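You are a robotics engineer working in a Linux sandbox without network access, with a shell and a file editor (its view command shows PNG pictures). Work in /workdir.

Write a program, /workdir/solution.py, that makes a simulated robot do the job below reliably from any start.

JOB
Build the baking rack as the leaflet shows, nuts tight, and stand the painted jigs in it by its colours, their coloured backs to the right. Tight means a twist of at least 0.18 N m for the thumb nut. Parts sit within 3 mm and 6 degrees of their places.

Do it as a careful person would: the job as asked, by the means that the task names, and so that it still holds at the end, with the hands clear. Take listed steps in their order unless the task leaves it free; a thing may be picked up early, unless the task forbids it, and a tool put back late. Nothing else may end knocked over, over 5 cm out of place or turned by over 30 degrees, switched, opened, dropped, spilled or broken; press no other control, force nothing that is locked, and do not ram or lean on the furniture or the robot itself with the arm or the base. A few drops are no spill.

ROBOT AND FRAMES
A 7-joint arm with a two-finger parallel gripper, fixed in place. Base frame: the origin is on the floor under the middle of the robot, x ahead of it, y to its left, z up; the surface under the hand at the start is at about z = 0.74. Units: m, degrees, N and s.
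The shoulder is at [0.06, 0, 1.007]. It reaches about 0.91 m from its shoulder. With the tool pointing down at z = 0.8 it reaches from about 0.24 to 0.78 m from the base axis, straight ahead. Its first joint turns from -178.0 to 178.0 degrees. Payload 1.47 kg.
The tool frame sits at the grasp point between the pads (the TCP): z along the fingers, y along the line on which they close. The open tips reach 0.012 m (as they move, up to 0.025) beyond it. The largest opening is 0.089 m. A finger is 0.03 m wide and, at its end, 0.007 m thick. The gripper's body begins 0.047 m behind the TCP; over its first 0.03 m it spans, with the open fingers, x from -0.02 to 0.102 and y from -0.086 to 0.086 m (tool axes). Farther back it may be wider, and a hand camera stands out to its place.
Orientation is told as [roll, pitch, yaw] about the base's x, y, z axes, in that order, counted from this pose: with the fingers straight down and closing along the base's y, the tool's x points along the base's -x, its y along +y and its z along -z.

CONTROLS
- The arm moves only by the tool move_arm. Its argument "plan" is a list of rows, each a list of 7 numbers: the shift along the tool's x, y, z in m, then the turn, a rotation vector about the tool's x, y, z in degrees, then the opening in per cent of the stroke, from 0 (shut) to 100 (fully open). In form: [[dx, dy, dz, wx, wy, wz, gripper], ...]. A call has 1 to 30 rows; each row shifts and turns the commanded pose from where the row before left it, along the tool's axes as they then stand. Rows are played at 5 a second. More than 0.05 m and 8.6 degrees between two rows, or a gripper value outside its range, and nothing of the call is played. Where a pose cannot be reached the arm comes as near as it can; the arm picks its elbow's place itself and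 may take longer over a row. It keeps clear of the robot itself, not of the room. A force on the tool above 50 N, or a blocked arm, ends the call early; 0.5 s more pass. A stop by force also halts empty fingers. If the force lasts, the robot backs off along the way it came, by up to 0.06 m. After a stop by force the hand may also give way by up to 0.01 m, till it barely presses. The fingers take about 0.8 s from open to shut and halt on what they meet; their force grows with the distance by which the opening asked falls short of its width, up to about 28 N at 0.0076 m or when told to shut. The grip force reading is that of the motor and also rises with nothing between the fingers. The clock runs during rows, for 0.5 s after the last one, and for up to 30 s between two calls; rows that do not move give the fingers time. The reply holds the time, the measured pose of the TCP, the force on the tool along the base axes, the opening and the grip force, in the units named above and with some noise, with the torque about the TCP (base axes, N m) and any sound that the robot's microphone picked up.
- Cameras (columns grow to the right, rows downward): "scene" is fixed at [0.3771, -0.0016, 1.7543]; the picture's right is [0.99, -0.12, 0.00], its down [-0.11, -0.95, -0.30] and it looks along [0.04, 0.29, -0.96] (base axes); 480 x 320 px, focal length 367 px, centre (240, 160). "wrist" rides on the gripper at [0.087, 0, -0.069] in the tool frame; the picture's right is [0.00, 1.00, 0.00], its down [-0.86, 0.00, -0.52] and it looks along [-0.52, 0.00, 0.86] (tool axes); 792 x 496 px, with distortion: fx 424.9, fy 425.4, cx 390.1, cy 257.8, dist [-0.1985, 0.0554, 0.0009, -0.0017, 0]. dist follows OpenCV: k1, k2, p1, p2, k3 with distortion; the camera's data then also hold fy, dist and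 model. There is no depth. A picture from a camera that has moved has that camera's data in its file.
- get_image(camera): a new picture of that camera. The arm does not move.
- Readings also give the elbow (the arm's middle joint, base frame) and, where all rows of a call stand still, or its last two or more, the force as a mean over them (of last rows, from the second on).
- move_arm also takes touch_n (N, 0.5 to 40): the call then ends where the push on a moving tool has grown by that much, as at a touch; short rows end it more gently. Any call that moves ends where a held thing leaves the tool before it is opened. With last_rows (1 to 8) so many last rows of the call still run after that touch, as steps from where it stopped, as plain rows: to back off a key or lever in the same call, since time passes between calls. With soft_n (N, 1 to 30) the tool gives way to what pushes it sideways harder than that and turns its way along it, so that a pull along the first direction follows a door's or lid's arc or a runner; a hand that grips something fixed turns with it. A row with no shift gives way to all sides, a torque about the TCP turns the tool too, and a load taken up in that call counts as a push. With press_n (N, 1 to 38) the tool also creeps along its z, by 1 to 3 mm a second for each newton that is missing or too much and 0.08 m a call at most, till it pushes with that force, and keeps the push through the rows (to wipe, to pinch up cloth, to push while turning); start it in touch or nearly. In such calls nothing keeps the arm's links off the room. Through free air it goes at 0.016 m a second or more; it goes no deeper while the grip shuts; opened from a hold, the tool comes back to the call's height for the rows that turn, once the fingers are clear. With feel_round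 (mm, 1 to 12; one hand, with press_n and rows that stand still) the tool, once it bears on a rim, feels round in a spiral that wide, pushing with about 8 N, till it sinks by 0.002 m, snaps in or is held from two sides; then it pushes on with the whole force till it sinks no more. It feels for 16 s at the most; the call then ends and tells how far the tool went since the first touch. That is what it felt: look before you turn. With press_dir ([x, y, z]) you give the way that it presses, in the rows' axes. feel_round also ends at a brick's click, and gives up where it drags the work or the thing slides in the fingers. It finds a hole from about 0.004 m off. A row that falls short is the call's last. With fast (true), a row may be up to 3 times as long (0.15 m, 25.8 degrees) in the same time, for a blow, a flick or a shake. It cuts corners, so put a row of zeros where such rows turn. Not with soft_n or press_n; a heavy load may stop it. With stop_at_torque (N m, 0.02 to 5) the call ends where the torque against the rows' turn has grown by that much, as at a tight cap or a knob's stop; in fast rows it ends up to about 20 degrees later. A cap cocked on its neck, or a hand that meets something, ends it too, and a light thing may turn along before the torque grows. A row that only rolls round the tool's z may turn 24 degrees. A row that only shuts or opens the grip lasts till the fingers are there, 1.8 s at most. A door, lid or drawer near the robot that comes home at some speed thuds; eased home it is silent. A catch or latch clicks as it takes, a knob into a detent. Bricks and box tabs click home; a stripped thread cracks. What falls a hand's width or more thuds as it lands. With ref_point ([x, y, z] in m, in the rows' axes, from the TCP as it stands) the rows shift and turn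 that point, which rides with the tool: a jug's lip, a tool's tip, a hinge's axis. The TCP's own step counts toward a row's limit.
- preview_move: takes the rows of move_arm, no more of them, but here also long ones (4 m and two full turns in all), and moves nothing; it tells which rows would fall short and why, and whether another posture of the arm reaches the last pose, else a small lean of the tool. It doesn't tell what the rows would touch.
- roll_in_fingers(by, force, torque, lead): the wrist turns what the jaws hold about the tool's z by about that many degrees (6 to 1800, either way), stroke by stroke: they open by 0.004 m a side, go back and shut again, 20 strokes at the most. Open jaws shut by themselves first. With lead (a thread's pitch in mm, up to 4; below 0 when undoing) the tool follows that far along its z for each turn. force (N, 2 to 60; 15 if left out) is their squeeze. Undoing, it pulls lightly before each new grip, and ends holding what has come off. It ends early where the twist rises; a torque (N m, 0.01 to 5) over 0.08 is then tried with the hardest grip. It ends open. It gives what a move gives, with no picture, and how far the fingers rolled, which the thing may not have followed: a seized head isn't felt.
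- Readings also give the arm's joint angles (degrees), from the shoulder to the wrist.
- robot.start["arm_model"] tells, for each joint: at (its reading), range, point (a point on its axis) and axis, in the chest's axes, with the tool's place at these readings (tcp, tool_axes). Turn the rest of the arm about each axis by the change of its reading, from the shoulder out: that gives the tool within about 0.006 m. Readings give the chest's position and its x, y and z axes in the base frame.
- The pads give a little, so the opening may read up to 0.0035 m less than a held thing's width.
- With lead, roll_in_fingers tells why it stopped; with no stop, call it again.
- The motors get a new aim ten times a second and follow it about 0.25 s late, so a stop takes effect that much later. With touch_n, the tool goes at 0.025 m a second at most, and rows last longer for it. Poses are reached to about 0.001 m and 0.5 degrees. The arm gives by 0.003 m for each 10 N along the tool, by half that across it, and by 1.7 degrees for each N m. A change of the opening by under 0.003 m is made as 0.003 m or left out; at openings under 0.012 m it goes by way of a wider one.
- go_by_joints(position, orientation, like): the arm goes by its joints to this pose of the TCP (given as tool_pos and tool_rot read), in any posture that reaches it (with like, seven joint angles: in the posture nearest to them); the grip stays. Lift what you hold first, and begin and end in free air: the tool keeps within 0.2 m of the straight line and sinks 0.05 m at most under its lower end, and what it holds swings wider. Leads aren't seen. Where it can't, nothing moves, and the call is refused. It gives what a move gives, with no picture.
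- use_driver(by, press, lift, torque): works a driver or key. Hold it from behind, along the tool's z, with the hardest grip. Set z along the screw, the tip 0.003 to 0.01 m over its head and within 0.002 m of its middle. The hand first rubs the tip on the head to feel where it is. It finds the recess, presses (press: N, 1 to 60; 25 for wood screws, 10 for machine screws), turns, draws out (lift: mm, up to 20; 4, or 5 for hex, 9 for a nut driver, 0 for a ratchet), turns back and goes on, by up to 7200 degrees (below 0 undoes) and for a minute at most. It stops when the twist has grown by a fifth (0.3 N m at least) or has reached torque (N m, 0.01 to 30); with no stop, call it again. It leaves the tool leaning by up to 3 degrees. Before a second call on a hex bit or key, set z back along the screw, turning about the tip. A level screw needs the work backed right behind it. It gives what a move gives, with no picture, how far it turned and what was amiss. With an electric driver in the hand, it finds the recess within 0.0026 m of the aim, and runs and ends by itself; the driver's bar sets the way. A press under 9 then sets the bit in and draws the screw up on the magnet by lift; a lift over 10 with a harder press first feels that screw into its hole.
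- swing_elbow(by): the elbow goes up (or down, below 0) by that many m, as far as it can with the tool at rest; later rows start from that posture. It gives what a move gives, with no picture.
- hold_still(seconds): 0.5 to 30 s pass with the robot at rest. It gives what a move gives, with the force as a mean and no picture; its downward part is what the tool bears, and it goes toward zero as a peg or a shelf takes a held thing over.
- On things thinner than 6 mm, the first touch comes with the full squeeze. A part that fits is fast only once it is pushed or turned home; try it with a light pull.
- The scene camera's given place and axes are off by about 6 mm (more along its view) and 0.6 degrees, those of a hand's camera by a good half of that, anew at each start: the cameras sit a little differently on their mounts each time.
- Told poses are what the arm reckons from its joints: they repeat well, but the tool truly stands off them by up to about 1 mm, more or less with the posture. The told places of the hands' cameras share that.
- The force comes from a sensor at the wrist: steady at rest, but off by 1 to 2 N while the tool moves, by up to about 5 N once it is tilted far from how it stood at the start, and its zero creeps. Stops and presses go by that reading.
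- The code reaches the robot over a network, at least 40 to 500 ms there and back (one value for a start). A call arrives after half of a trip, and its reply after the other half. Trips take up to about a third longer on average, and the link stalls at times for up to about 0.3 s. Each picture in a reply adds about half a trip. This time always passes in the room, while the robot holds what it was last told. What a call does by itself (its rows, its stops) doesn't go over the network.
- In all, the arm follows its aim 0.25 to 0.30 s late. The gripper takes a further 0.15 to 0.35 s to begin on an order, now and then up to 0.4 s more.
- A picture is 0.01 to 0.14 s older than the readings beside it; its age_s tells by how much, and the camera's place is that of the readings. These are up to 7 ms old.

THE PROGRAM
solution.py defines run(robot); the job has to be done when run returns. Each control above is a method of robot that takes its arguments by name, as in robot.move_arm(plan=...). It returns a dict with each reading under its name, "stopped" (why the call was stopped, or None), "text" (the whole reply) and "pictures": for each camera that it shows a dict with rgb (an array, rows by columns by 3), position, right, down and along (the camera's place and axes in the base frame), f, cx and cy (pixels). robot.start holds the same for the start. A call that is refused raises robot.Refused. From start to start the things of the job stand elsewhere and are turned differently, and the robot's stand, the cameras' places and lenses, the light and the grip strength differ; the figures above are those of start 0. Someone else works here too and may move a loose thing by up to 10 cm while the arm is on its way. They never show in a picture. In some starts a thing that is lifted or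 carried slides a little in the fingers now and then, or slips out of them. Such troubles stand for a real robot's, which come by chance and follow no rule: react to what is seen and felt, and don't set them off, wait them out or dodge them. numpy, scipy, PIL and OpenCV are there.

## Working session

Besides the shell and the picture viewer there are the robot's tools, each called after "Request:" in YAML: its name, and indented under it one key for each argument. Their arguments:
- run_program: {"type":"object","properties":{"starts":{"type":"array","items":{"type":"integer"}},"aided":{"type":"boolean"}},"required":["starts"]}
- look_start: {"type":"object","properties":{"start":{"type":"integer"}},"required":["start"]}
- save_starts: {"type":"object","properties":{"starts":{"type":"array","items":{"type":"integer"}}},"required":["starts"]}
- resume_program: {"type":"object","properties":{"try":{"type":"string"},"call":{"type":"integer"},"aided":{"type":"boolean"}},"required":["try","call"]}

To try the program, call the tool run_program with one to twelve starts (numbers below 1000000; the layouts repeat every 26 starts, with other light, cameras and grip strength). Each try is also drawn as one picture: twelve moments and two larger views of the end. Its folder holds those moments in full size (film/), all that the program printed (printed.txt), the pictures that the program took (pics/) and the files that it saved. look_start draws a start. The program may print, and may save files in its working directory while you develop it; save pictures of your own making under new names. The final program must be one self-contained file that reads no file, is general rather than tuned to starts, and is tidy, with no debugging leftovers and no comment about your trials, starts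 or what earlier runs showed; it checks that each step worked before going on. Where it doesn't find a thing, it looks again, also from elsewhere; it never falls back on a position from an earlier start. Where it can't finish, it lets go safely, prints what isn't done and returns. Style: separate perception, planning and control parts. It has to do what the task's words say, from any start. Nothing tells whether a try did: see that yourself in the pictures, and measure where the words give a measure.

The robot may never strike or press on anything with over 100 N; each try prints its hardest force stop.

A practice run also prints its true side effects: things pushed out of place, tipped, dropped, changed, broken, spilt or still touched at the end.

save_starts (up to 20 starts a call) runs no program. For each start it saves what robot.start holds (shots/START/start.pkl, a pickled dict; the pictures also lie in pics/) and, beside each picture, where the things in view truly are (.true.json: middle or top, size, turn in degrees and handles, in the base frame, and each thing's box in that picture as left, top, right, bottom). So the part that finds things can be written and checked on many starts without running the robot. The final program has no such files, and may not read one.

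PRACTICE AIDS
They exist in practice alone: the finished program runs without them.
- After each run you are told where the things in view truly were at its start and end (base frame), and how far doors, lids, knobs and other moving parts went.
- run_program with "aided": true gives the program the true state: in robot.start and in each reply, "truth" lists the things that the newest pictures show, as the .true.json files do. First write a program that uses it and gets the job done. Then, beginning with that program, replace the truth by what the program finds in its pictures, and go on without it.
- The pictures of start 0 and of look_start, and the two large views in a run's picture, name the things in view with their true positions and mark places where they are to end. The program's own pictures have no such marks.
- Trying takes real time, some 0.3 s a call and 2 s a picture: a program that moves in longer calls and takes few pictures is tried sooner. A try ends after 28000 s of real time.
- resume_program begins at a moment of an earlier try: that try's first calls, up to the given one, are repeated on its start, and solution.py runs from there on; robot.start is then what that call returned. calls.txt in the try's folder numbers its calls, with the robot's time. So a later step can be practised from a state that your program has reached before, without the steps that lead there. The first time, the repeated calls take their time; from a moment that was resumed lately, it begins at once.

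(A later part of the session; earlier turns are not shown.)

```bash
cd /workdir; cat src/55_grasps.py src/57_moves.py
```

```text
# ======================================================================================
# Planning: grasps, transfers and drags
# ======================================================================================

JIG_EDGES = rot(Y, 9)         # x runs across a jig's head from its belly to its back

# Where the part's point may lie on the pads: across them and back from their tips, in millimetres.
PAD_POINTS = np.array([(0, 12), (0, 8), (0, 6.2), (0, 5), (0, 4)] + [
    (side * across, back) for across, back in ((6, 8), (9, 5.5), (10.5, 4.3), (11.6, 3.3), (8, 3.5))
    for side in (1, -1)])

# How much more than a part's width the fingers open, the room around them in millimetres, the cost.
FINGER_ROOM = ((4.5 * MM, 0, 2.2), (9 * MM, 0, 0.7), (9 * MM, 3, 0.0))


@dataclass
class Grasp:
    hold: np.ndarray          # the tool's pose in the frame of the part
    width: float              # of the part between the pads
    cost: float = 0.0
    square: bool = False      # along the part's axis, which passes through the TCP
    family: tuple = ()        # grasps of one family differ only by a symmetry of the part


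def is_upright(thing):
    return thing.pose[2, 2] > 0.9


def pinches(thing):
    """The ways to pinch a part: its point between the pads, the line on which they close, the
    direction of the fingers at no lean, its width there, and a name."""
    shape, up = thing.shape, thing.pose[2, :3]
    if shape is BAR:
        return [(np.array([x, 0, 19]) * MM, side * Y, -Z, BAR_WIDTH * MM, (x, side))
                for x in (0, 15, -15, 30, -30, 45, -45) for side in (1, -1)]
    if shape is JIG:
        ways = []
        for name, point, across, ahead, width in (
                ("flanks", JIG_HEAD, Y, -JIG_IN_SLOT[2, :3], JIG_THICKNESS * MM),
                ("edges", np.array([-4.6, 0, 22]) * MM, JIG_EDGES[:, 0], -JIG_EDGES[:, 2], 21.5 * MM)):
            if abs(across @ up) < 0.6 and not is_upright(thing):
                across = unit(across - (across @ up) * up)
            along = axes_from(across, ahead)[:, 0]
            ways += [(point, side * across, along, width, (name, side)) for side in (1, -1)]
        return ways
    first = heading(up) + 90 if abs(up[2]) < 0.9999 else 0
    if shape is NUT:
        points, width = [(2.7, -1)], NUT_WIDTH
    else:
        heights = (shape.length / 2 - 6, 0) if shape is SHORT_SPACER else (17, 8, 0)
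        points, width = [(end * height, -end) for height in heights for end in (1, -1)], SPACER_WIDTH
    return [(height * MM * Z, direction(first + turn), way * Z, width * MM, (height, way))
            for height, way in points for turn in range(0, 360, 15)]


def tilt_cost(drop):
    """The cost of a hand whose fingers point down by this share of their length."""
    tilt = np.degrees(np.arccos(np.clip(drop, -1, 1)))
    return np.where(tilt < 93, 0.6 * (tilt / 45) ** 2, np.inf)


def all_grasps(thing, terrain):
    """The grasps of a part at which the fingertips have room."""
    grasps = []
    across, back = PAD_POINTS.T
    pad_costs = 0.25 * np.maximum(0, 8 - np.minimum(back, 15 - abs(across))) + 0.03 * abs(across) - 0.02 * back
    leans = {BAR: (0,), NUT: range(-165, 181, 15)}.get(thing.shape, range(-105, 106, 15))
    for point, closing, ahead, width, name in pinches(thing):
        slope = np.degrees(abs(np.arcsin(np.clip(thing.pose[2, :3] @ closing, -1, 1))))
        if slope > 40:
            continue
        spots = np.column_stack([across * MM, 0 * across, fingertip(width) - back * MM])
        cost = slope / 15 + (abs(point[0]) / 0.02 if thing.shape is BAR else 0)
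        for lean in leans:
            along = rot(closing, lean) @ ahead
            drop = -thing.pose[2, :3] @ along
            if drop < 0.1:
                continue
            holds = np.tile(pose(np.column_stack([np.cross(closing, along), closing, along])), (len(spots), 1, 1))
            holds[:, :3, 3] = point - spots @ holds[0, :3, :3].T
            gaps = terrain.gaps(thing.pose @ holds, hand_between(width, width).corners, terrain.fine)
            costs = pad_costs + cost + tilt_cost(drop)
            grasps += [Grasp(holds[k], width, costs[k], lean == 0 and across[k] == 0, (name, lean, k))
                       for k in np.flatnonzero(gaps > 0)]
    return grasps


def way_out(tool):
    """The direction nearest to straight up in which the open fingers slide off a part."""
    return unit(Z - tool[:3, 1] * tool[2, 1])


@dataclass
class Goal:
    """A pose for a part. It begins to go onto its studs or into its slot `depth` above that pose."""
    offset: np.ndarray        # the pose, in the frame of the base if there is one
    cost: float = 0.0
    base: Thing = None        # what it goes onto or into, other than the table
    depth: float = 0.0
    final: bool = False

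    @property
    def pose(self):
        return self.base.pose @ self.offset if self.base else self.offset


@dataclass
class Transfer:
    part: Thing
    grasp: Grasp
    pick: Station
    goal: Goal
    place: Station
    cost: float
    choices: list             # the goals from which the goal was chosen


@dataclass
class Slide:
    """The hand slides a thing over the table: in a grasp, or else under the shut fingers."""
    part: Thing
    grasp: Grasp
    pick: Station
    end: np.ndarray           # the tool's pose at the end
    cost: float


@dataclass
class Tightening:
    """The hand grips a nut that is already on its stud, and runs it down."""
    part: Thing
    grasp: Grasp
    pick: Station
    goal: Goal
    cost: float = 0.0


class Planner:
    """Plans how to move one part among the other things."""

    def __init__(self, kinematics, part, others, table):
        self.part = part
        self.reach = Reach(kinematics, others, table)
        self.terrain = self.reach.terrain

    def grasps(self):
        grasps = all_grasps(self.part, self.terrain)
        for grasp, tool in itertools.product(grasps, self.part.failed_picks):
            grasp.cost += 1.5 * np.allclose((self.part.pose @ grasp.hold)[:3, :3], tool[:3, :3], atol=0.2)
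        return grasps

    def room(self, tools, width):
        """For each pose of the tool: the cost of its want of room, and how far the fingers open."""
        costs, openings = np.full(len(tools), np.inf), np.zeros(len(tools))
        left = np.arange(len(tools))
        for play, margin, cost in FINGER_ROOM:
            left = left[self.terrain.clears(tools[left], hand_between(width, width + play, margin))]
            costs[left], openings[left] = cost, width + play
        return costs, openings

    def loaded_hand(self, grasp):
        return hand_between(grasp.width, grasp.width).holding(apply(inverse(grasp.hold), self.part.shape.skin))

    def station(self, tool, grasp, limit=np.inf):
        """The station at which the fingers take or leave the part, if it costs less than `limit`."""
        (cost,), (opening,) = self.room(tool[None], grasp.width)
        if cost >= limit or not self.reach.kinematics.postures_near(tool):
            return None
        station = self.reach.station(tool, self.loaded_hand(grasp))
        if station:
            station.cost, station.opening = station.cost + cost, opening
        return station if station and station.cost < limit else None

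    def square_pick(self, limit):
        """A grasp along the part's axis that costs less than `limit`, and its station; else None."""
        for grasp in sorted(self.grasps, key=lambda grasp: grasp.cost):
            if grasp.square and (station := self.station(self.part.pose @ grasp.hold, grasp, limit - grasp.cost)):
                return grasp, station
        return None

    def easy_to_take(self):
        """Whether the part stands upright with room for a plain grasp from above."""
        rising = self.part.pose[2, 2]
        return (rising if self.part.shape in (NUT, JIG) else abs(rising)) > 0.98 and self.square_pick(1.5)

    def placing(self, grasp, goals, limit=np.inf):
        """The best of the goals for the part in this grasp, and its station; None if none will do."""
        tools = np.array([goal.pose for goal in goals]).reshape(-1, 4, 4) @ grasp.hold
        costs = [goal.cost for goal in goals] + tilt_cost(-tools[:, 2, 2]) + 3 * np.abs(tools[:, 2, 1])
        usable = np.flatnonzero(costs < limit)
        usable = usable[self.terrain.gaps(tools[usable], hand_between(grasp.width, grasp.width).corners,
                                          self.terrain.fine) > 0]
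        best, count = None, 0
        for k in usable[np.argsort(costs[usable], kind="stable")]:
            if costs[k] >= limit - 0.1 or count >= 12:
                break
            station = self.station(tools[k], grasp, limit - costs[k])
            if station:
                station.cost += costs[k]
                best, limit = (goals[k], station), station.cost
            count += best is not None
        return best

    def transfer(self, goals, square=False, limit=12.0):
        """The cheapest transfer to one of the goals; None if none costs less than `limit`."""
        grasps = [grasp for grasp in self.grasps if grasp.square or not square]
        if not grasps or not goals:
            return None
        kinds = np.unique(np.round([[*goal.pose[2, :3], goal.cost] for goal in goals], 2), axis=0)
        drops = -np.array([grasp.hold[:3, 2] for grasp in grasps]) @ kinds[:, :3].T
        rest = (tilt_cost(drops) + kinds[:, 3]).min(axis=1)
        best, placings, count = None, {}, 0
        for k in np.argsort(rest + [grasp.cost for grasp in grasps], kind="stable"):
            grasp = grasps[k]
            if grasp.cost + rest[k] >= limit - 0.15 or count >= 40:
                break
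            if grasp.family in placings:
                rest[k] = placings[grasp.family][1].cost if placings[grasp.family] else np.inf
            if grasp.cost + rest[k] >= limit:
                continue
            pick = self.station(self.part.pose @ grasp.hold, grasp, limit - grasp.cost - rest[k])
            if not pick:
                continue
            if grasp.family not in placings:
                placings[grasp.family] = self.placing(grasp, goals, limit - grasp.cost)
            count += best is not None
            if placings[grasp.family]:
                goal, place = placings[grasp.family]
                if grasp.cost + pick.cost + place.cost < limit:
                    limit = grasp.cost + pick.cost + place.cost
                    spin = inverse(goal.pose) @ place.tool @ inverse(grasp.hold)
                    goal = replace(goal, offset=goal.offset @ spin)
                    best = Transfer(self.part, grasp, pick, goal, place, limit, goals)
        return best

    def free_shifts(self, on_table):
        """The straight shifts by which the part can slide without meeting a thing or an edge."""
        skin, shifts = thinned(self.part.skin, 2 * MM), []
        ground = self.terrain.height_at(self.part.centre)
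        lengths = np.arange(0, 0.131, 0.005)
        for angle in range(0, 360, 15):
            way = lengths[:, None] * direction(angle)
            hits = (self.terrain.height_at(skin + way[:, None]) > np.maximum(skin[:, 2], ground) + MM).sum(axis=1)
            level = np.abs(self.terrain.height_at(self.part.centre + way) - ground) < 3 * MM
            passable = np.minimum.accumulate(level & (hits <= np.minimum.accumulate(hits) + 2))
            shifts += list(way[passable & (hits == 0) & on_table(self.part.centre + way)
                               & (np.arange(len(way)) % 2 == 1)])
        return np.array(shifts).reshape(-1, 3)

    def presses(self):
        """The poses in which the shut fingers bear on the top of the part, with their costs."""
        skin = self.part.skin
        top = np.append(self.part.centre[:2],
                        skin[np.linalg.norm((skin - self.part.centre)[:, :2], axis=1) < 5 * MM, 2].max())
        for lean, spot, cost in ((0, 0, 0), (0, 7, 0.3), (0, -7, 0.3), (0, 11, 0.8), (0, -11, 0.8),
                                 (20, -15, 1.5), (-20, 15, 1.5)):
            for yaw in range(0, 360, 15):
                axes = rot(Z, yaw) @ TOOL_DOWN @ rot(Y, -lean)
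                yield pose(axes, top - axes @ (spot * MM, 0, fingertip(0))), cost

    def drag(self, on_table):
        """The best drag to where the part can be pinched from above; None if there is none."""
        shifts = self.free_shifts(on_table)
        bare = all_grasps(self.part, Terrain([], self.terrain.height_at(self.part.centre), np.zeros(3)))
        if not len(shifts) or not bare:
            return None
        samples = {grasp.family[:2]: grasp for grasp in sorted(bare, key=lambda grasp: -grasp.cost)}
        samples = sorted(samples.values(), key=lambda grasp: grasp.cost)[:14]
        moves = np.array([pose(p=shift) for shift in (np.zeros(3), *shifts)])
        rooms = np.array([self.room(moves @ self.part.pose @ grasp.hold, grasp.width)[0] for grasp in samples])
        here, *there = rooms.min(axis=0) + 2 * np.minimum(rooms, 2).mean(axis=0)
        costs = np.where(np.array(there) < here - 0.5, there + 15 * np.linalg.norm(shifts, axis=1), np.inf)
        tools, press_costs = map(np.array, zip(*self.presses()))
        hand = hand_between(0, 0)
        usable = self.terrain.clears(tools, hand)
        press_costs = press_costs + ~self.terrain.clears(tools, hand_between(0, 0, 3))
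        stations = [self.reach.station(tool, hand) for tool in tools[usable]]
        options = sorted(((cost + station.cost, station) for cost, station in zip(press_costs[usable], stations)
                          if station), key=lambda option: option[0])
        best = None
        for k in np.argsort(costs)[:60]:
            path = np.array([pose(p=shift) for shift in np.linspace(0 * shifts[k], shifts[k], 12)])
            for cost, station in options:
                if costs[k] + cost >= (best.cost if best else np.inf):
                    break
                if self.terrain.clears(path @ station.tool, hand).all() and self.reach.kinematics.solve(
                        path[-1] @ station.tool, [station.posture])[1][0]:
                    best = Slide(self.part, None, station, path[-1] @ station.tool, costs[k] + cost)
        return best
# ======================================================================================
# Planning: the job and its next move
# ======================================================================================

@dataclass(eq=False)
class Place:
    """Where a part belongs, in the frame of the stand."""
    name: str
    shape: Shape
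    pose: np.ndarray
    depth: float
    colour: str = ""
    part: Thing = None        # the part that has been built in here

    def takes(self, thing):
        return thing.shape is self.shape and thing.colour == self.colour and not thing.built_in


ROWS = {"rear": (36, LONG_SPACER, ("blue", "bronze", "pink", "bronze", "blue")),
        "front": (-36, SHORT_SPACER, ("bronze", "green", "pink", "green", "bronze"))}
STUD_STUB = 20                # how far a stud stands out of its spacer, in millimetres
SLOT_DEPTH = 0.0245
THREAD_START = 0.006          # a nut stands this much above its place before it is turned


def leaflet_steps():
    """The places of the parts, step by step as the leaflet shows them."""
    def at(x, y, z):
        return pose(p=np.array([x, y, z]) * MM)

    spacers, bars, nuts, jig_rows = [], [], [], []
    for row, (y, spacer, colours) in ROWS.items():
        seat = PLATE_HEIGHT + spacer.length
        top = seat + EAR_THICKNESS
        for side, x in (("left", -STUD_X), ("right", STUD_X)):
            spacers.append(Place(f"{row} {side} spacer", spacer, at(x, y, seat - spacer.length / 2),
                                 (spacer.length + STUD_STUB) * MM))
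            nuts.append(Place(f"{row} {side} nut", NUT, at(x, y, top + NUT_HEIGHT / 2),
                              (STUD_STUB - EAR_THICKNESS) * MM))
        bars.append(Place(f"{row} bar", BAR, at(0, y, top - BAR_HEIGHT), STUD_STUB * MM))
        jig_rows.append([Place(f"{row} jig {k + 1} ({colour})", JIG, at(x, y, top) @ JIG_IN_SLOT,
                               SLOT_DEPTH, colour) for k, (x, colour) in enumerate(zip(BAR_SLOTS, colours))])
    return [spacers, bars, nuts, *jig_rows]


def turned_about(place, step=15):
    return [place @ pose(rot(Z, angle)) for angle in range(0, 360, step)]


def final_goals(place, stand):
    if place.shape is JIG:
        offsets = [place.pose @ inverse(JIG_IN_SLOT) @ JIG_ENTERING]
    elif place.shape is BAR:
        offsets = turned_about(place.pose, 180)
    elif place.shape is NUT:
        offsets = turned_about(place.pose)
    else:
        offsets = turned_about(place.pose) + turned_about(place.pose @ pose(rot(X, 180)))
    return [Goal(offset, 0, stand, place.depth, final=True) for offset in offsets]


def slot_goals(scene, steps, part):
    """The free slots in which a jig can wait to be gripped anew: in the holder or, the wrong way
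    round, in the finished rack."""
    mouths = [(mouth, 1.5, base) for base, mouth in scene.slots() if base.shape is HOLDER]
    places = list(itertools.chain(*steps))
    if all(place.part for place in places if place.shape is not JIG):
        mouths += [(place.pose @ inverse(JIG_IN_SLOT) @ pose(rot(Z, 180)), 2.5, scene.stand)
                   for place in places if place.shape is JIG]
    others = np.vstack([thing.skin for thing in scene.others(part) if thing.shape in SMALL_PARTS] + [Z[None]])
    goals = []
    for mouth, cost, base in mouths:
        x, y, z = apply(inverse(base.pose @ mouth), others).T / MM
        if not ((np.abs(x + 5) < 20) & (np.abs(y) < 12) & (z > -20) & (z < 80)).any():
            goals.append(Goal(mouth @ JIG_ENTERING, cost, base, SLOT_DEPTH))
    return goals


def resting_poses(part):
    """How a part can be set down on the table: its turn, and the cost of going on from there."""
    as_it_is = (part.pose[:3, :3], 7.0)
    if part.shape is JIG:
        return [as_it_is] + [(rot(X, side * 94.5), 7.2) for side in (1, -1)]
    if part.shape is BAR:
        return [(np.eye(3), 1.5)]
    ends = [np.eye(3)] if part.shape is NUT else [np.eye(3), rot(X, 180)]
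    return [(end, 1.5) for end in ends] + [(end @ rot(X, 90), 4.5) for end in ends] + [as_it_is]


def gap_to_stand(place, points):
    """How far the points lie outside the outline of the stand at this place."""
    return (np.abs(apply(inverse(place), points)[:, :2]) - STAND.boxes[0][1][:2]).max(axis=1)


def table_goals(scene, planner):
    """Free places on the table, within easy reach, where a part can wait to be gripped anew."""
    shape, shoulder = planner.part.shape, planner.reach.kinematics.shoulder
    steps = np.arange(-0.4, 0.4, 0.01)
    spots = np.dstack([*np.meshgrid(steps, steps), np.zeros((len(steps),) * 2)]).reshape(-1, 3)
    spots = spots + (*scene.stand.pose[:2, 3], scene.table)
    taken = ((planner.terrain.coarse[planner.terrain.cells(spots)] > scene.table + MM) | ~scene.on_table(spots)
             | ~scene.in_work_area(spots) | (gap_to_stand(scene.stand.pose, spots) < 0.03)
             | (np.linalg.norm(spots - scene.stand.centre, axis=1) > 0.31))
    room = cv2.distanceTransform(np.uint8(~taken).reshape(len(steps), -1), cv2.DIST_L2, 5).ravel() * 0.01
    scores = np.minimum(room, 0.09) - 0.2 * np.abs(np.linalg.norm((spots - shoulder)[:, :2], axis=1) - 0.46)
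    scores[(room < 0.025) | (np.linalg.norm(spots - planner.part.centre, axis=1) < 0.03)] = -1
    goals = []
    for rank in range(3):
        spot = spots[scores.argmax()]
        if scores.max() <= -1:
            break
        scores[np.linalg.norm(spots - spot, axis=1) < 0.07] = -1
        for turn, cost in resting_poses(planner.part):
            skin = shape.skin @ turn.T
            middle = turn @ (JIG_HEAD / 2 if shape is JIG else np.zeros(3))
            rest = pose(turn, (*-middle[:2], -skin[:, 2].min()))
            for yaw in range(0, 360, 15 if cost < 2 else 30):
                goal = flat_pose(*spot, yaw) @ rest
                awkward = abs(goal[:3, 2] @ unit((spot - shoulder) * (1, 1, 0)))
                if planner.terrain.gaps(goal[None], shape.skin[::7], planner.terrain.coarse)[0] > -MM:
                    goals.append(Goal(goal, cost + 0.2 * rank + awkward))
    return goals


def dearer(goals, extra):
    return [replace(goal, cost=goal.cost + extra) for goal in goals]


def misfit(part, place, stand):
    """How far a part is from sitting at a place, as a share of what is allowed."""
    seat = stand.pose @ place.pose
    relative = inverse(seat) @ part.pose
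    if part.shape is JIG:
        return max(distance(part.centre, apply(seat, JIG_HEAD)) / (3.5 * MM), angle_between(relative[:3, 2], Z) / 7,
                   angle_between(relative[:3, 0], X) / 30)
    if part.shape is BAR:
        ends = apply(relative, np.outer((-1, 1), STUD_X * MM * X))
        return max(np.linalg.norm(np.abs(ends) - STUD_X * MM * X, axis=1).max() / (2.2 * MM),
                   angle_between(relative[:3, 2], Z) / 8)
    axis = relative[:3, 2] * (1 if part.shape is NUT else np.sign(relative[2, 2]))
    return max(np.linalg.norm(relative[:3, 3]) / (2.6 * MM), angle_between(axis, Z) / 12)


def seated(part, place, stand):
    """The pose of a part that sits exactly at the place, the way round that it now is."""
    turns = [np.eye(3)] if part.shape is JIG else [np.eye(3), rot(Z, 180)]
    return min((stand.pose @ place.pose @ pose(turn) for turn in turns), key=lambda seat: turn_between(seat, part.pose))


class Strategy:
    """Chooses the next move that brings a part nearer to its place."""

    GOOD_ENOUGH = 2.5
    DRAG_COST = 6.5
    EASY_REACH = 0.688        # from the shoulder, for a hand that points straight down
    LONGEST_PULL = 0.042      # of the stand, from where it first stood

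    def __init__(self, kinematics, scene, steps):
        self.kinematics, self.scene, self.steps = kinematics, scene, steps
        self.stand_at_first = scene.stand.pose

    def planner(self, part):
        return Planner(self.kinematics, part, self.scene.others(part), self.scene.table)

    def loose(self):
        return [thing for thing in self.scene.things if thing.shape in PART_COUNTS and not thing.built_in]

    def next_place(self, places):
        """Of the open places of one step, the one to fill first."""
        def urgency(place):
            parts = list(filter(place.takes, self.scene.things))
            return (max((part.handled for part in parts if is_upright(part)), default=-1) if place.shape is JIG
                    else -place.pose[1, 3] * (self.scene.stand.pose[:3, 1] @ (self.scene.stand.centre
                    - self.kinematics.shoulder)) if place.shape is BAR else 0)
        return max(places, key=urgency)

    def next_move(self, place):
        return (self.clear_the_stand() or self.pull_the_stand() or self.finish_nut(place) or self.advance(place)
                or self.clear_the_way(place))

    def on_stud(self, nut, place):
        x, y, z = apply(inverse(self.scene.stand.pose @ place.pose), nut.centre)
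        return nut.shape is place.shape is NUT and is_upright(nut) and np.hypot(x, y) < 3 * MM and z < THREAD_START + 2 * MM

    def finish_nut(self, place):
        for nut in self.loose():
            if self.on_stud(nut, place):
                nut.pose = pose(p=(*apply(self.scene.stand.pose, place.pose[:3, 3])[:2], nut.pose[2, 3]))
                planner = self.planner(nut)
                pick = planner.square_pick(1.5) or planner.square_pick(6)
                return pick and Tightening(nut, *pick, final_goals(place, self.scene.stand)[0])
        return None

    def advance(self, place):
        """The best move of a part for this place: into it, or else to where it is easier to take."""
        stand, best = self.scene.stand, None
        parts = [part for part in filter(place.takes, self.scene.things)
                 if not any(self.on_stud(part, other) for other in itertools.chain(*self.steps))]
        parts.sort(key=lambda part: (
            -part.handled * is_upright(part), not is_upright(part), distance(part.centre, stand.centre)))
        for part in parts:
            planner = self.planner(part)
            best = planner.transfer(final_goals(place, stand), place.shape in (NUT, BAR), best.cost if best else 18) or best
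            if (not best or best.cost > self.GOOD_ENOUGH) and not planner.easy_to_take():
                best = self.aside(planner, best.cost if best else 18) or best
            if best and best.cost <= self.GOOD_ENOUGH + 3 * (place.shape is JIG):
                break
        return best

    def aside(self, planner, limit):
        """The best move that leaves the part in a slot or on the table, easier to take than now."""
        part, best = planner.part, None
        again = 2.0 * part.handled                # moves that led nowhere make further ones dearer

        def bound():
            return best.cost if best else limit

        if part.shape is JIG:
            goals = slot_goals(self.scene, self.steps, part)
            best = planner.transfer(dearer(goals, again * is_upright(part)), limit=limit)
        if part.shape is not JIG or not is_upright(part):
            best = planner.transfer(dearer(table_goals(self.scene, planner), again), limit=bound()) or best
            if part.shape in SMALL_PARTS and bound() > self.DRAG_COST + again + 1:
                drag = planner.drag(self.scene.on_table)
                if drag and drag.cost + self.DRAG_COST + again < bound():
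                    best = replace(drag, cost=drag.cost + self.DRAG_COST + again)
        return best

    def first_aside(self, parts):
        return next(filter(None, (self.aside(self.planner(part), 18) for part in parts)), None)

    def clear_the_stand(self):
        """A move of a loose part that lies on the stand, or so near that the rack would shut it in."""
        stand, places = self.scene.stand, list(itertools.chain(*self.steps))
        room = 0.03 if not any(place.part for place in places) else 0
        return self.first_aside(
            part for part in self.loose() if part.shape is not BAR and part.handled < 4
            and part.centre[2] < self.scene.table + 0.03
            and gap_to_stand(stand.pose, part.skin).min() < room * (part.shape is JIG)
            and all(misfit(part, place, stand) > 2 for place in places if place.takes(part)))

    def clear_the_way(self, place):
        """A move of a loose thing that lies next to a part for this place, or next to the place."""
        parts = list(filter(place.takes, self.scene.things))
        spots = [part.centre for part in parts] + [apply(self.scene.stand.pose, place.pose[:3, 3])]
        gaps = {thing: min(distance(thing.centre, spot) for spot in spots) + 0.015 * thing.handled
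                for thing in self.loose() if thing not in parts}
        return self.first_aside(thing for thing in sorted(gaps, key=gaps.get) if gaps[thing] < 0.1)

    def overreach(self, place):
        studs = apply(place, [(x * MM, row[0] * MM, 0) for x in (-STUD_X, STUD_X) for row in ROWS.values()])
        return np.linalg.norm((studs - self.kinematics.shoulder)[:, :2], axis=1).max() - self.EASY_REACH

    def pull_the_stand(self):
        """If its studs are hard to reach, a slide of the stand toward the robot, held by a bar."""
        stand, scene = self.scene.stand, self.scene
        bars = [bar for bar in scene.all(BAR) if bar.built_in]
        if not bars or stand.handled >= 3 or self.overreach(stand.pose) < 6 * MM:
            return None
        obstacles = [(thing.skin[thing.skin[:, 2] < scene.table + 0.01], 30 if thing.shape in SMALL_PARTS else 300)
                     for thing in scene.others(stand) if not thing.built_in]
        obstacles = [(near, weight) for points, weight in obstacles
                     if len(near := thinned(points[gap_to_stand(stand.pose, points) < 0.08], 3 * MM))]

        def cost(end):
            pushed = sum(weight * max(0, 3 * MM - gap_to_stand(end, points).min()) for points, weight in obstacles)
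            return (pushed + 300 * max(0, self.overreach(end)) + 10 * distance(end[:3, 3], stand.centre)
                    + 0.04 * turn_between(end, stand.pose))

        steps = np.arange(-0.042, 0.043, 0.006)
        ends = [self.stand_at_first @ flat_pose(x, y, 0, turn) for x in steps for y in steps
                for turn in range(-15, 16, 3) if np.hypot(x, y) <= self.LONGEST_PULL]
        end = min((end for end in ends if self.overreach(end) < self.overreach(stand.pose) - 4 * MM),
                  key=cost, default=None)
        planner = self.planner(min(bars, key=lambda bar: distance(bar.centre, self.kinematics.shoulder)))
        pick = end is not None and (planner.square_pick(1.5) or planner.square_pick(6))
        return Slide(planner.part, *pick, end @ inverse(stand.pose) @ pick[1].tool, 0) if pick else None
```

```bash
cd /workdir; cat src/20_shapes.py; tail -3 train3.log
```

```text
# ======================================================================================
# Models of the things (dimensions in millimetres)
# ======================================================================================

# What a pixel can show, one bit each.
(FLOOR, TABLE, WOOD, PAPER, PLATE, HOLDER_TOP, BAR_TOP, FLANK, HOLE, STUD, BRASS, BRASS_END, KNURL,
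 NUT_TOP, BELLY, EYE, WIRE, BLUE, BRONZE, PINK, GREEN, FINGER) = (1 << bit for bit in range(22))
COLOURS = {"blue": BLUE, "bronze": BRONZE, "pink": PINK, "green": GREEN}
PAINT = BLUE | BRONZE | PINK | GREEN
BRIGHT_METAL = HOLDER_TOP | BAR_TOP
GREY_METAL = PLATE | FLOOR                        # from close by, the two look alike

PLATE_HEIGHT = 8
STUD_X = 106
BAR_HEIGHT, EAR_THICKNESS, BAR_WIDTH = 28, 10, 18
BAR_SLOTS = (-72, -36, 0, 36, 72)
HOLDER_HEIGHT = 30
HOLDER_SLOTS = tuple(itertools.product((-22, 22), (-92, -46, 0, 46, 92)))
NUT_HEIGHT, NUT_WIDTH = 15, 25
SPACER_WIDTH = 14
JIG_THICKNESS = 12
JIG_HEAD = np.array([-4.5, 0, 23]) * MM          # where a jig's head is thickest
JIG_HOOK = np.array([4, 0, -38.5]) * MM          # the lowest point of its hook
JIG_IN_SLOT = pose(rot(Y, -7), np.array([-8.5, 0, 14]) * MM)   # seen from the mouth of the slot
JIG_ENTERING = pose(rot(Y, -4), np.array([-6, 0, 14]) * MM)    # with its hook in the slot's middle


def circle(radius, z, centre=(0, 0), count=20):
    angles = np.arange(count) * 2 * np.pi / count
    return np.column_stack([centre[0] + radius * np.cos(angles),
                            centre[1] + radius * np.sin(angles), np.full(count, z)])


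def rectangle(half_x, half_y, z, centre=(0, 0)):
    return np.array([[centre[0] + a * half_x, centre[1] + b * half_y, z]
                     for a, b in ((1, -1), (1, 1), (-1, 1), (-1, -1))], float)


def spread_over(quads, spacing):
    """Points all over four-cornered faces, about `spacing` apart."""
    points = []
    for a, b, c, d in quads:
        u, v = (np.linspace(0, 1, int(max(distance(p, q), distance(r, s)) / spacing) + 2)[:, None]
                for p, q, r, s in ((a, b, d, c), (a, d, b, c)))
        near, far = a + u * (b - a), d + u * (c - d)
        points.append((near + v[:, None] * (far - near)).reshape(-1, 3))
    return np.vstack(points)


def thinned(points, spacing):
    cells = np.round(points / spacing).astype(int) @ (1, 1 << 16, 1 << 32)
    return points[np.unique(cells, return_index=True)[1]]


class Shape:
    """A surface of labelled faces. The labels in `body` together make up its silhouette."""

    def __init__(self, name, body=0):
        self.name, self.body = name, body
        self.faces, self.face_labels, self.edges = [], [], []
        self.boxes = []                           # (pose, half sizes) of its solid cores
        self.wire = np.zeros((0, 3))

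    def loft(self, rings, labels):
        """Joins rings that run anticlockwise, from the bottom to the top."""
        rings = np.array(rings, float) * MM
        rows, count = len(rings) - 1, rings.shape[1]
        labels = np.broadcast_to(np.reshape(labels, (rows, -1)), (rows, count))
        onward = np.roll(rings, -1, axis=1)
        quads = np.stack([rings[:-1], onward[:-1], onward[1:], rings[1:]], axis=2)
        normals = unit(np.cross(quads[:, :, 2] - quads[:, :, 0], quads[:, :, 3] - quads[:, :, 1]))
        self.faces += list(quads.reshape(-1, 4, 3))
        self.face_labels += list(labels.ravel())

        def side(i, j):
            return normals[i, j], labels[i, j], quads[i, j].mean(axis=0)

        for i, j in itertools.product(range(rows), range(count)):
            self.edges.append((rings[i, j], rings[i + 1, j], side(i, j), side(i, j - 1)))
            if i:
                self.edges.append((rings[i, j], onward[i, j], side(i, j), side(i - 1, j)))
        return self

    def block(self, half_x, half_y, bottom, top, top_label, side_label=0):
        self.solid((0, 0, (bottom + top) / 2), (half_x, half_y, (top - bottom) / 2))
        return self.loft([rectangle(0, 0, bottom), rectangle(half_x, half_y, bottom),
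                          rectangle(half_x, half_y, top), rectangle(0, 0, top)],
                         [side_label, side_label, top_label])

    def solid(self, centre, half_sizes, turn=None):
        self.boxes.append((pose(turn, np.array(centre) * MM), np.array(half_sizes) * MM))
        return self

    def lathe(self, profile, labels, centre=(0, 0), count=20):
        return self.loft([circle(radius, z, centre, count) for radius, z in profile], labels)

    def patch(self, rim, label, hole=False):
        """A flat outline that has `label` inside it or, if it is a hole, around it."""
        rim = np.array(rim, float) * MM
        middle = rim.mean(axis=0)
        normal = unit(np.cross(rim[1] - rim[0], rim[2] - rim[1]))
        for a, b in zip(rim, np.roll(rim, -1, axis=0)):
            toward = a + b - middle if hole else middle
            self.edges.append((a, b, (normal, label, toward), (normal, 0, toward)))
        return self

    def finish(self, spacing):
        """Samples the edges for fitting, the faces for searching and both for collision checks."""
        starts, ends = (np.array([edge[k] for edge in self.edges]) for k in (0, 1))
        normals, labels, middles = (np.array([[edge[2][k], edge[3][k]] for edge in self.edges])
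                                    for k in range(3))
        counts = np.ceil(np.linalg.norm(ends - starts, axis=1) / (spacing * MM) - 1e-6).astype(int)
        index = np.repeat(np.arange(len(counts)), counts)
        shares = np.concatenate([(np.arange(n) + 0.5) / n for n in counts if n])
        self.points = starts[index] + (ends - starts)[index] * shares[:, None]
        self.tangents = unit(ends - starts)[index]
        self.normals, self.labels = normals[index], labels[index]
        self.inward = unit(middles[index] - self.points[:, None])

        self.skin = thinned(np.vstack([spread_over(self.faces, spacing * 0.6 * MM), self.wire]), MM)

        faces, rng = np.array(self.faces), np.random.default_rng(0)
        areas = np.cross(faces[:, 2] - faces[:, 0], faces[:, 3] - faces[:, 1])
        sizes = np.cumsum(np.linalg.norm(areas, axis=1))
        index = np.searchsorted(sizes, (np.arange(100) + 0.5) / 100 * sizes[-1])
        self.marks = np.einsum("nk,nki->ni", rng.dirichlet(np.ones(4), 100), faces[index])
        self.mark_normals, self.mark_labels = unit(areas[index]), np.array(self.face_labels)[index]
        return self

    def outline(self, eye):
        """The edge samples at which a region ends, seen from `eye`.

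        Gives their points, their tangents, the directions into the region and its labels."""
        facing = np.einsum("nki,ni->nk", self.normals, unit(eye - self.points))
        side = np.argmax(np.where(self.labels != 0, facing, -1), axis=1)
        index = np.arange(len(side))
        labels, near, far = self.labels[index, side], facing[index, side], facing[index, 1 - side]
        silhouette = (near > 0) & (far <= 0)
        border = (near > 0.15) & (far > 0) & (self.labels[:, 0] != self.labels[:, 1])
        keep = (silhouette | border) & (labels != 0)
        labels = np.where(silhouette & ((labels & self.body) != 0), self.body, labels)
        along = np.diff(self.wire, axis=0)
        return (np.vstack([self.points[keep], self.wire[1:] - along / 2]),
                np.vstack([self.tangents[keep], unit(along)]),
                np.vstack([self.inward[index, side][keep], np.tile([0.6, 0.8, 0], (len(along), 1))]),
                np.concatenate([labels[keep], np.full(len(along), WIRE)]))


def make_stand():
    """x runs to the right and y to the rear, where the long studs are."""
    shape = Shape("stand").block(124.8, 62.3, 0, 7.7, GREY_METAL)
    for x, (y, top) in itertools.product((-STUD_X, STUD_X), ((36, 78), (-36, 52.2))):
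        shape.lathe([(2.9, 8), (2.9, top - 1), (1.9, top), (0, top)], [STUD] * 3, (x, y), 10)
    return shape.finish(3)


def make_bar():
    shape = Shape("bar").block(118, 9.1, BAR_HEIGHT - EAR_THICKNESS, BAR_HEIGHT, BRIGHT_METAL)
    shape.block(92.5, 9.1, 0, BAR_HEIGHT - EAR_THICKNESS, 0)
    for x in (-STUD_X, STUD_X):
        shape.patch(circle(3.45, BAR_HEIGHT, (x, 0), 12), BRIGHT_METAL, hole=True)
    for x in BAR_SLOTS:
        shape.patch(rectangle(12, 2.9, BAR_HEIGHT, (x, 0)), BRIGHT_METAL, hole=True)
    return shape.finish(3)


def make_holder():
    shape = Shape("holder").block(43.1, 110.1, 0, 30.2, BRIGHT_METAL)
    for centre in HOLDER_SLOTS:
        shape.patch(rectangle(12, 2.9, 30.2, centre), BRIGHT_METAL, hole=True)
    return shape.finish(3)


def make_peg_board():
    shape = Shape("peg board", WOOD).block(53, 114.5, 0, 12, WOOD, WOOD)
    for centre in itertools.product((-25, 25), (-84, -28, 28, 84)):
        shape.lathe([(2.5, 12), (2.5, 19), (0, 19)], [0, 0], centre, 6)
    return shape.finish(3)


def make_other_board():
    """The board of the other job; what stands on it counts as one block."""
    shape = Shape("other board", WOOD).block(64, 125.5, 0, 12, WOOD, WOOD)
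    return shape.loft([rectangle(48, 108, 12), rectangle(48, 108, 55), rectangle(0, 0, 55)], [0, 0]).finish(3)


def make_leaflet():
    """Its foot lies along x, and it leans back toward y."""
    lean = rot(X, 60)
    sheet = rectangle(210, 150, 0, (0, 156)) @ lean.T
    shape = Shape("leaflet").patch(sheet, PAPER).loft([sheet, sheet * 0 + sheet.mean(axis=0)], [0])
    shape.loft([rectangle(330, 10, 500, (0, 200)), rectangle(330, 0, 510, (0, 200))], [0])   # the wall
    return shape.solid(lean @ (0, 156, -3), (211, 156, 3), lean).finish(6)


def make_spacer(name, length):
    end = length / 2 - 0.2
    profile = [(0, -end), (3.2, -end), (7.05, -end), (7.05, end), (3.2, end), (0, end)]
    shape = Shape(name, BRASS | BRASS_END | HOLE)
    shape.length = length
    shape.solid((0, 0, 0), (6.5, 6.5, length / 2 + 1))
    return shape.lathe(profile, [HOLE, BRASS_END, BRASS, BRASS_END, HOLE]).finish(2)


def make_nut():
    profile = [(0, -7.4), (2.9, -7.4), (7, -7.4), (7, -2.1), (12.1, -2.1), (12.4, -1.5),
               (12.4, 6.8), (12.1, 7.4), (2.9, 7.4), (0, 7.4)]
    shape = Shape("nut", KNURL | NUT_TOP | HOLE)
    shape.length = NUT_HEIGHT
    shape.solid((0, 0, 2.5), (11, 11, 6))
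    return shape.lathe(profile, [HOLE] + [KNURL] * 6 + [NUT_TOP, HOLE], count=24).finish(2.5)


def make_jig():
    """z runs from the hook to the nose, x from the white belly to the coloured back."""
    sections = [                                 # z, back, belly, half thickness, paint line
        (-8.2, -4.2, -4.2, 0, -4.2), (-8.2, -2.1, -6.3, 2.1, -4.2), (-6.7, -1.3, -7.1, 2.9, -4.2),
        (-0.5, -1.4, -7, 2.8, -4.2), (0.5, -0.9, -7.5, 3, -4.2), (5, 1.8, -10.3, 4.3, -4.6),
        (10, 3.55, -12.6, 5.4, -5.3), (16, 5, -14.7, 5.9, -5.8), (22, 6.2, -15.4, 6.1, -5.9),
        (27, 7.05, -14.2, 6, -5.1), (31, 7, -11.5, 5.4, -3.5), (35, 6.6, -6.8, 4.2, -0.8),
        (38.3, 5.2, -1.3, 2.2, 2.4), (40, 3.25, 3.25, 0, 3.25)]
    rings = []
    for z, back, belly, thickness, line in sections:
        middle, half = (back + belly) / 2, (back - belly) / 2
        edge = np.arccos((line - middle) / max(half, 1e-3))
        angles = np.concatenate([np.linspace(-edge, edge, 11)[:-1],
                                 np.linspace(edge, 2 * np.pi - edge, 11)[:-1]])
        rings.append(np.column_stack([middle + half * np.cos(angles), thickness * np.sin(angles),
                                      np.full(20, z)]))
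    labels = np.full((len(rings) - 1, 20), PAINT)
    labels[4:, 10:] = BELLY
    shape = Shape("jig", PAINT | BELLY | EYE).loft(rings, labels)
    shape.solid((-4, 0, 20), (10, 6, 15))
    for turn in (-90, 90):
        shape.patch(circle(3.4, 5.9, count=10) @ rot(X, turn).T + (0, 0, 28.9), EYE)
    bend = np.radians(np.linspace(180, 360, 12))
    shape.wire = MM * np.vstack([
        np.linspace((-4.2, 0, -9), (-4.4, 0, -29.5), 10)[:-1],
        np.column_stack([4 + 8.4 * np.cos(bend), 0 * bend, -29.5 + 8.4 * np.sin(bend)]),
        np.linspace((12.4, 0, -29.5), (12.4, 0, -15), 7)[1:]])
    return shape.finish(2.5)


def fingertip(opening):
    """How far the fingers reach beyond the TCP."""
    return float(np.interp(opening, (0.02, 0.03, 0.04, 0.053, 0.07, 0.089),
                           (0.025, 0.0246, 0.0237, 0.0217, 0.018, 0.012)))


def make_open_fingers():
    """The tips of the fully opened fingers, in the tool's frame."""
    shape = Shape("fingers", FINGER)
    for side in (0, 180):
        rings = [rectangle(half, depth, y, (0, -middle)) @ (rot(Z, side) @ rot(X, -90)).T
                 for half, depth, middle, y in ((0, 0, -7, 44.4), (14.3, 17, -6.8, 44.4),
                                                (14.7, 17, -6.1, 46.6), (14.7, 17, -6.1, 52.2),
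                                                (0, 0, -7, 52.2))]
        shape.loft(rings, [FINGER] * 4)
    shape.edges = [edge for edge in shape.edges if max(edge[0][2], edge[1][2]) > 0]
    return shape.finish(1.5)


STAND, BAR, HOLDER, PEG_BOARD = make_stand(), make_bar(), make_holder(), make_peg_board()
OTHER_BOARD, LEAFLET, OPEN_FINGERS = make_other_board(), make_leaflet(), make_open_fingers()
LONG_SPACER, SHORT_SPACER = make_spacer("long spacer", 50), make_spacer("short spacer", 24)
NUT, JIG = make_nut(), make_jig()
SMALL_PARTS = (LONG_SPACER, SHORT_SPACER, NUT, JIG)


@dataclass(eq=False)
class Thing:
    shape: Shape
    pose: np.ndarray
    colour: str = ""
    views: list = field(default_factory=list)     # the pictures that show it where it now is
    quality: float = 1.0                          # of its fit to them
    handled: int = 0                              # how often the hand has moved it
    failed_picks: list = field(default_factory=list)
    tight: bool = False
    built_in: bool = False

    @property
    def name(self):
        return f"{self.colour} {self.shape.name}".strip()

    @property
    def centre(self):
        return apply(self.pose, JIG_HEAD) if self.shape is JIG else self.pose[:3, 3]

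    @property
    def skin(self):
        return apply(self.pose, self.shape.skin)
```

```bash
cd /workdir; cat tv.py rv.py; ls runs/018_*/ | head -20; for s in 26 27 29 30 40 41; do echo == $s; grep -c . runs/018_start$s/trace.txt; grep -E "result|!!" runs/018_start$s/trace.txt | awk '{$2="";print}' | cut -c1-70 | tail -n +9 | head -14; done
```

```text
"""tv.py RUN [t0 t1] : compact trace"""
import sys,re
from rv import rundir
t0,t1=(float(x) for x in (sys.argv[2:4] or (0,1e9)))
for l in open(rundir(sys.argv[1])+'/trace.txt'):
    w=l.split()
    if not w or not w[0].isdigit(): print(l.rstrip());continue
    if not t0<=float(w[0])<=t1: continue
    if w[2]=='see' and re.search(r'stand q[-0-9.]+$',l.strip()) and '-a' not in sys.argv: continue
    print(w[0],re.sub(r'stand q[-0-9.]+ ','',' '.join(w[2:])).replace(', ',',').replace('-0.0','0').replace('.0,',',').replace('.0]',']')[:230])
"""rv.py RUN n n n ... [-l] [-b] [-c x0,y0,x1,y1]: pictures with believed outlines (after; -b before), -l adds label maps"""
import sys,pickle,glob,cv2,numpy as np,os
sys.path.insert(0,'/workdir')
import sol as S,vis
SH={s.name:s for s in (S.STAND,S.BAR,S.HOLDER,S.PEG_BOARD,S.OTHER_BOARD,S.LEAFLET,*S.SMALL_PARTS)}
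START=pickle.load(open('/workdir/shots/0/start.pkl','rb'))
def rundir(r): return glob.glob('/workdir/runs/%s*'%r)[0] if '_' not in r else '/workdir/runs/%03d_start%s'%(int(r.split('_')[0]),r.split('_')[1].replace('start',''))
def things(snap):
    out=[]
    for name,T,built,held,q,i in snap:
        col=name.split()[0] if name.endswith('jig') and ' ' in name else ''
        t=S.Thing(SH['jig' if name.endswith('jig') else name],T,col);t.built_in=built;t.held=held;t.quality=q;t.id=i;out.append(t)
    return out
class Run:
    def __init__(s,r):
        s.d=rundir(r);s.log=pickle.load(open(s.d+'/log.pkl','rb'));s.files=sorted(f for f in glob.glob(s.d+'/pics/*_wrist.png') if not os.path.basename(f).startswith('000_'))
        s.files.sort(key=lambda f:int(os.path.basename(f).split('_')[0]))
        s.cam=S.WristCamera(START);s.cam.correction=s.log[-1]['corr'];s.cam.mount=S.inverse(s.log[0]['tool'])@s.log[0]['told']
    def rgb(s,n): return cv2.imread(s.files[n])[...,::-1]
    def view(s,n,label=True):
        v=S.View.__new__(S.View);v.camera=s.cam;v.told=s.log[n]['told'];v.tool=s.log[n]['tool'];v.n=n
        if label: v.labels=s.cam.labeller(s.rgb(n))
        return v
    def things(s,n,when='after'):
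        e=s.log[n];return things(e.get(when,e['before']))
def draw(im,v,ths,k=1,col=None):
    for t in ths:
        if t.shape is S.LEAFLET: continue
        p=t.shape.outline(S.apply(S.inverse(t.pose),v.eye))[0];px,ok=v.project(S.apply(t.pose,p))
        for x,y in px[ok]: cv2.circle(im,(int((x+.5)*k),int((y+.5)*k)),1,col or((0,0,255) if getattr(t,'held',0) else (0,255,0)),-1)
def sheet(tiles,cols,out='/workdir/v/a.png'):
    while len(tiles)%cols: tiles.append(tiles[0]*0)
    cv2.imwrite(out,np.vstack([np.hstack(tiles[i:i+cols]) for i in range(0,len(tiles),cols)]))
if __name__=='__main__':
    a=sys.argv[1:];R=Run(a[0]);crop=(0,0,792,496)
    if '-c' in a: i=a.index('-c');crop=eval(a[i+1]);del a[i:i+2]
    ns=[int(x) for x in a[1:] if x[0]!='-'];tiles=[];x0,y0,x1,y1=crop
    for n in ns:
        v=R.view(n,'-l' in a);im=R.rgb(n)[...,::-1].copy()
        if '-n' not in a: draw(im,v,R.things(n,'before' if '-b' in a else 'after'))
        ims=[im]+([np.array(vis.PAL,np.uint8)[v.labels[0]][...,::-1].copy()] if '-l' in a else [])
        for im in ims:
            im=im[y0:y1,x0:x1].copy();cv2.putText(im,str(n),(3,16),0,.6,(255,255,255),2);tiles.append(im)
    sheet(tiles,max(2,1600//(x1-x0)//2*2))
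runs/018_start26/:
calls.txt
film
film.png
joints.txt
log.pkl
pics
printed.txt
solution.py
trace.txt

runs/018_start27/:
calls.txt
film
film.png
joints.txt
log.pkl
pics
printed.txt
solution.py
== 26
146
756  !! transfer Trouble the nut slipped out of the fingers
961  result [-106.0, -36.0, 49.5] q1.00 misfit 0.00
== 27
657
614  result [-106.0, 36.0, 75.5] q1.00 misfit 0.00
812  result [106.0, 36.0, 75.5] q1.00 misfit 0.00
1000  result [-106.0, -36.0, 49.5] q1.00 misfit 0.00
1195  result [106.0, -36.0, 49.5] q1.00 misfit 0.00
1235  result [-87.8, 36.0, 104.3] q1.00 misfit 0.00
1274  result [-51.8, 36.0, 104.3] q0.34 misfit 0.00
1317  result [-15.8, 36.0, 104.3] q1.00 misfit 0.00
1361  result [20.2, 36.0, 104.3] q1.00 misfit 0.00
1508  !! transfer Trouble the blue jig would not go into its place
1555  !! grip Trouble the fingers missed the blue jig
1582  !! grip Trouble the fingers missed the blue jig
1613  !! grip Trouble the fingers missed the blue jig
1640  !! grip Trouble the fingers missed the blue jig
1672  !! grip Trouble the fingers missed the blue jig
== 29
866
1027  result [-106.0, -36.0, 49.5] q1.00 misfit 0.00
1127  !! approach Stale
1370  result [106.0, -36.0, 49.5] q1.00 misfit 0.00
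1412  result [-87.8, 36.0, 104.3] q1.00 misfit 0.00
1455  result [-51.8, 36.0, 104.3] q1.00 misfit 0.00
1573  result [-8.9, 27.8, 61.8] q1.00 misfit 12.51
1824  result [-23.8, 36.2, 116.8] q1.00 misfit 4.25
1866  result [-7.7, 41.9, 95.8] q1.00 misfit 3.75
1882  !! grip Trouble the fingers missed the pink jig
1910  !! grip Trouble the fingers missed the pink jig
1934  !! grip Trouble the fingers missed the pink jig
1962  !! grip Trouble the fingers missed the pink jig
1987  !! grip Trouble the fingers missed the pink jig
2095  result [20.2, 36.0, 104.3] q0.16 misfit 0.00
== 30
745
1006  result [-106.0, -36.0, 49.5] q1.00 misfit 0.00
1265  result [106.0, -36.0, 49.5] q1.00 misfit 0.00
1312  result [-87.8, 36.0, 104.3] q1.00 misfit 0.00
1359  result [-51.8, 36.0, 104.3] q0.28 misfit 0.00
1406  result [20.2, 36.0, 104.3] q1.00 misfit 0.00
1697  !! transfer Trouble the pink jig would not go into its place
1748  !! grip Trouble the fingers missed the pink jig
1784  !! grip Trouble the fingers missed the pink jig
1820  !! grip Trouble the fingers missed the pink jig
1851  !! grip Trouble the fingers missed the pink jig
1886  !! grip Trouble the fingers missed the pink jig
1924  !! grip Trouble the fingers missed the pink jig
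1959  !! grip Trouble the fingers missed the pink jig
1993  !! grip Trouble the fingers missed the pink jig
== 40
282
890  result [106.0, 36.0, 75.5] q1.00 misfit 0.00
1150  result [-106.0, -36.0, 49.5] q1.00 misfit 0.00
1200  !! approach Stale
1211  !! approach Stale
1222  !! approach Stale
1232  !! approach Stale
1242  !! approach Stale
1252  !! approach Stale
1262  !! approach Stale
1272  !! approach Stale
1283  !! approach Stale
1293  !! approach Stale
1304  !! approach Stale
1314  !! approach Stale
== 41
814
1051  result [-106.0, -36.0, 49.5] q1.00 misfit 0.00
1253  result [106.0, -36.0, 49.5] q1.00 misfit 0.00
1300  result [-87.8, 36.0, 104.3] q1.00 misfit 0.00
1350  result [-51.8, 36.0, 104.3] q0.28 misfit 0.00
1400  result [20.2, 36.0, 104.3] q1.00 misfit 0.00
1574  !! transfer Trouble the pink jig would not go into its place
1643  !! grip Trouble the fingers missed the pink jig
1680  !! grip Trouble the fingers missed the pink jig
1714  !! grip Trouble the fingers missed the pink jig
1747  !! grip Trouble the fingers missed the pink jig
1786  !! grip Trouble the fingers missed the pink jig
1823  !! grip Trouble the fingers missed the pink jig
1857  !! grip Trouble the fingers missed the pink jig
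1892  !! grip Trouble the fingers missed the pink jig
```

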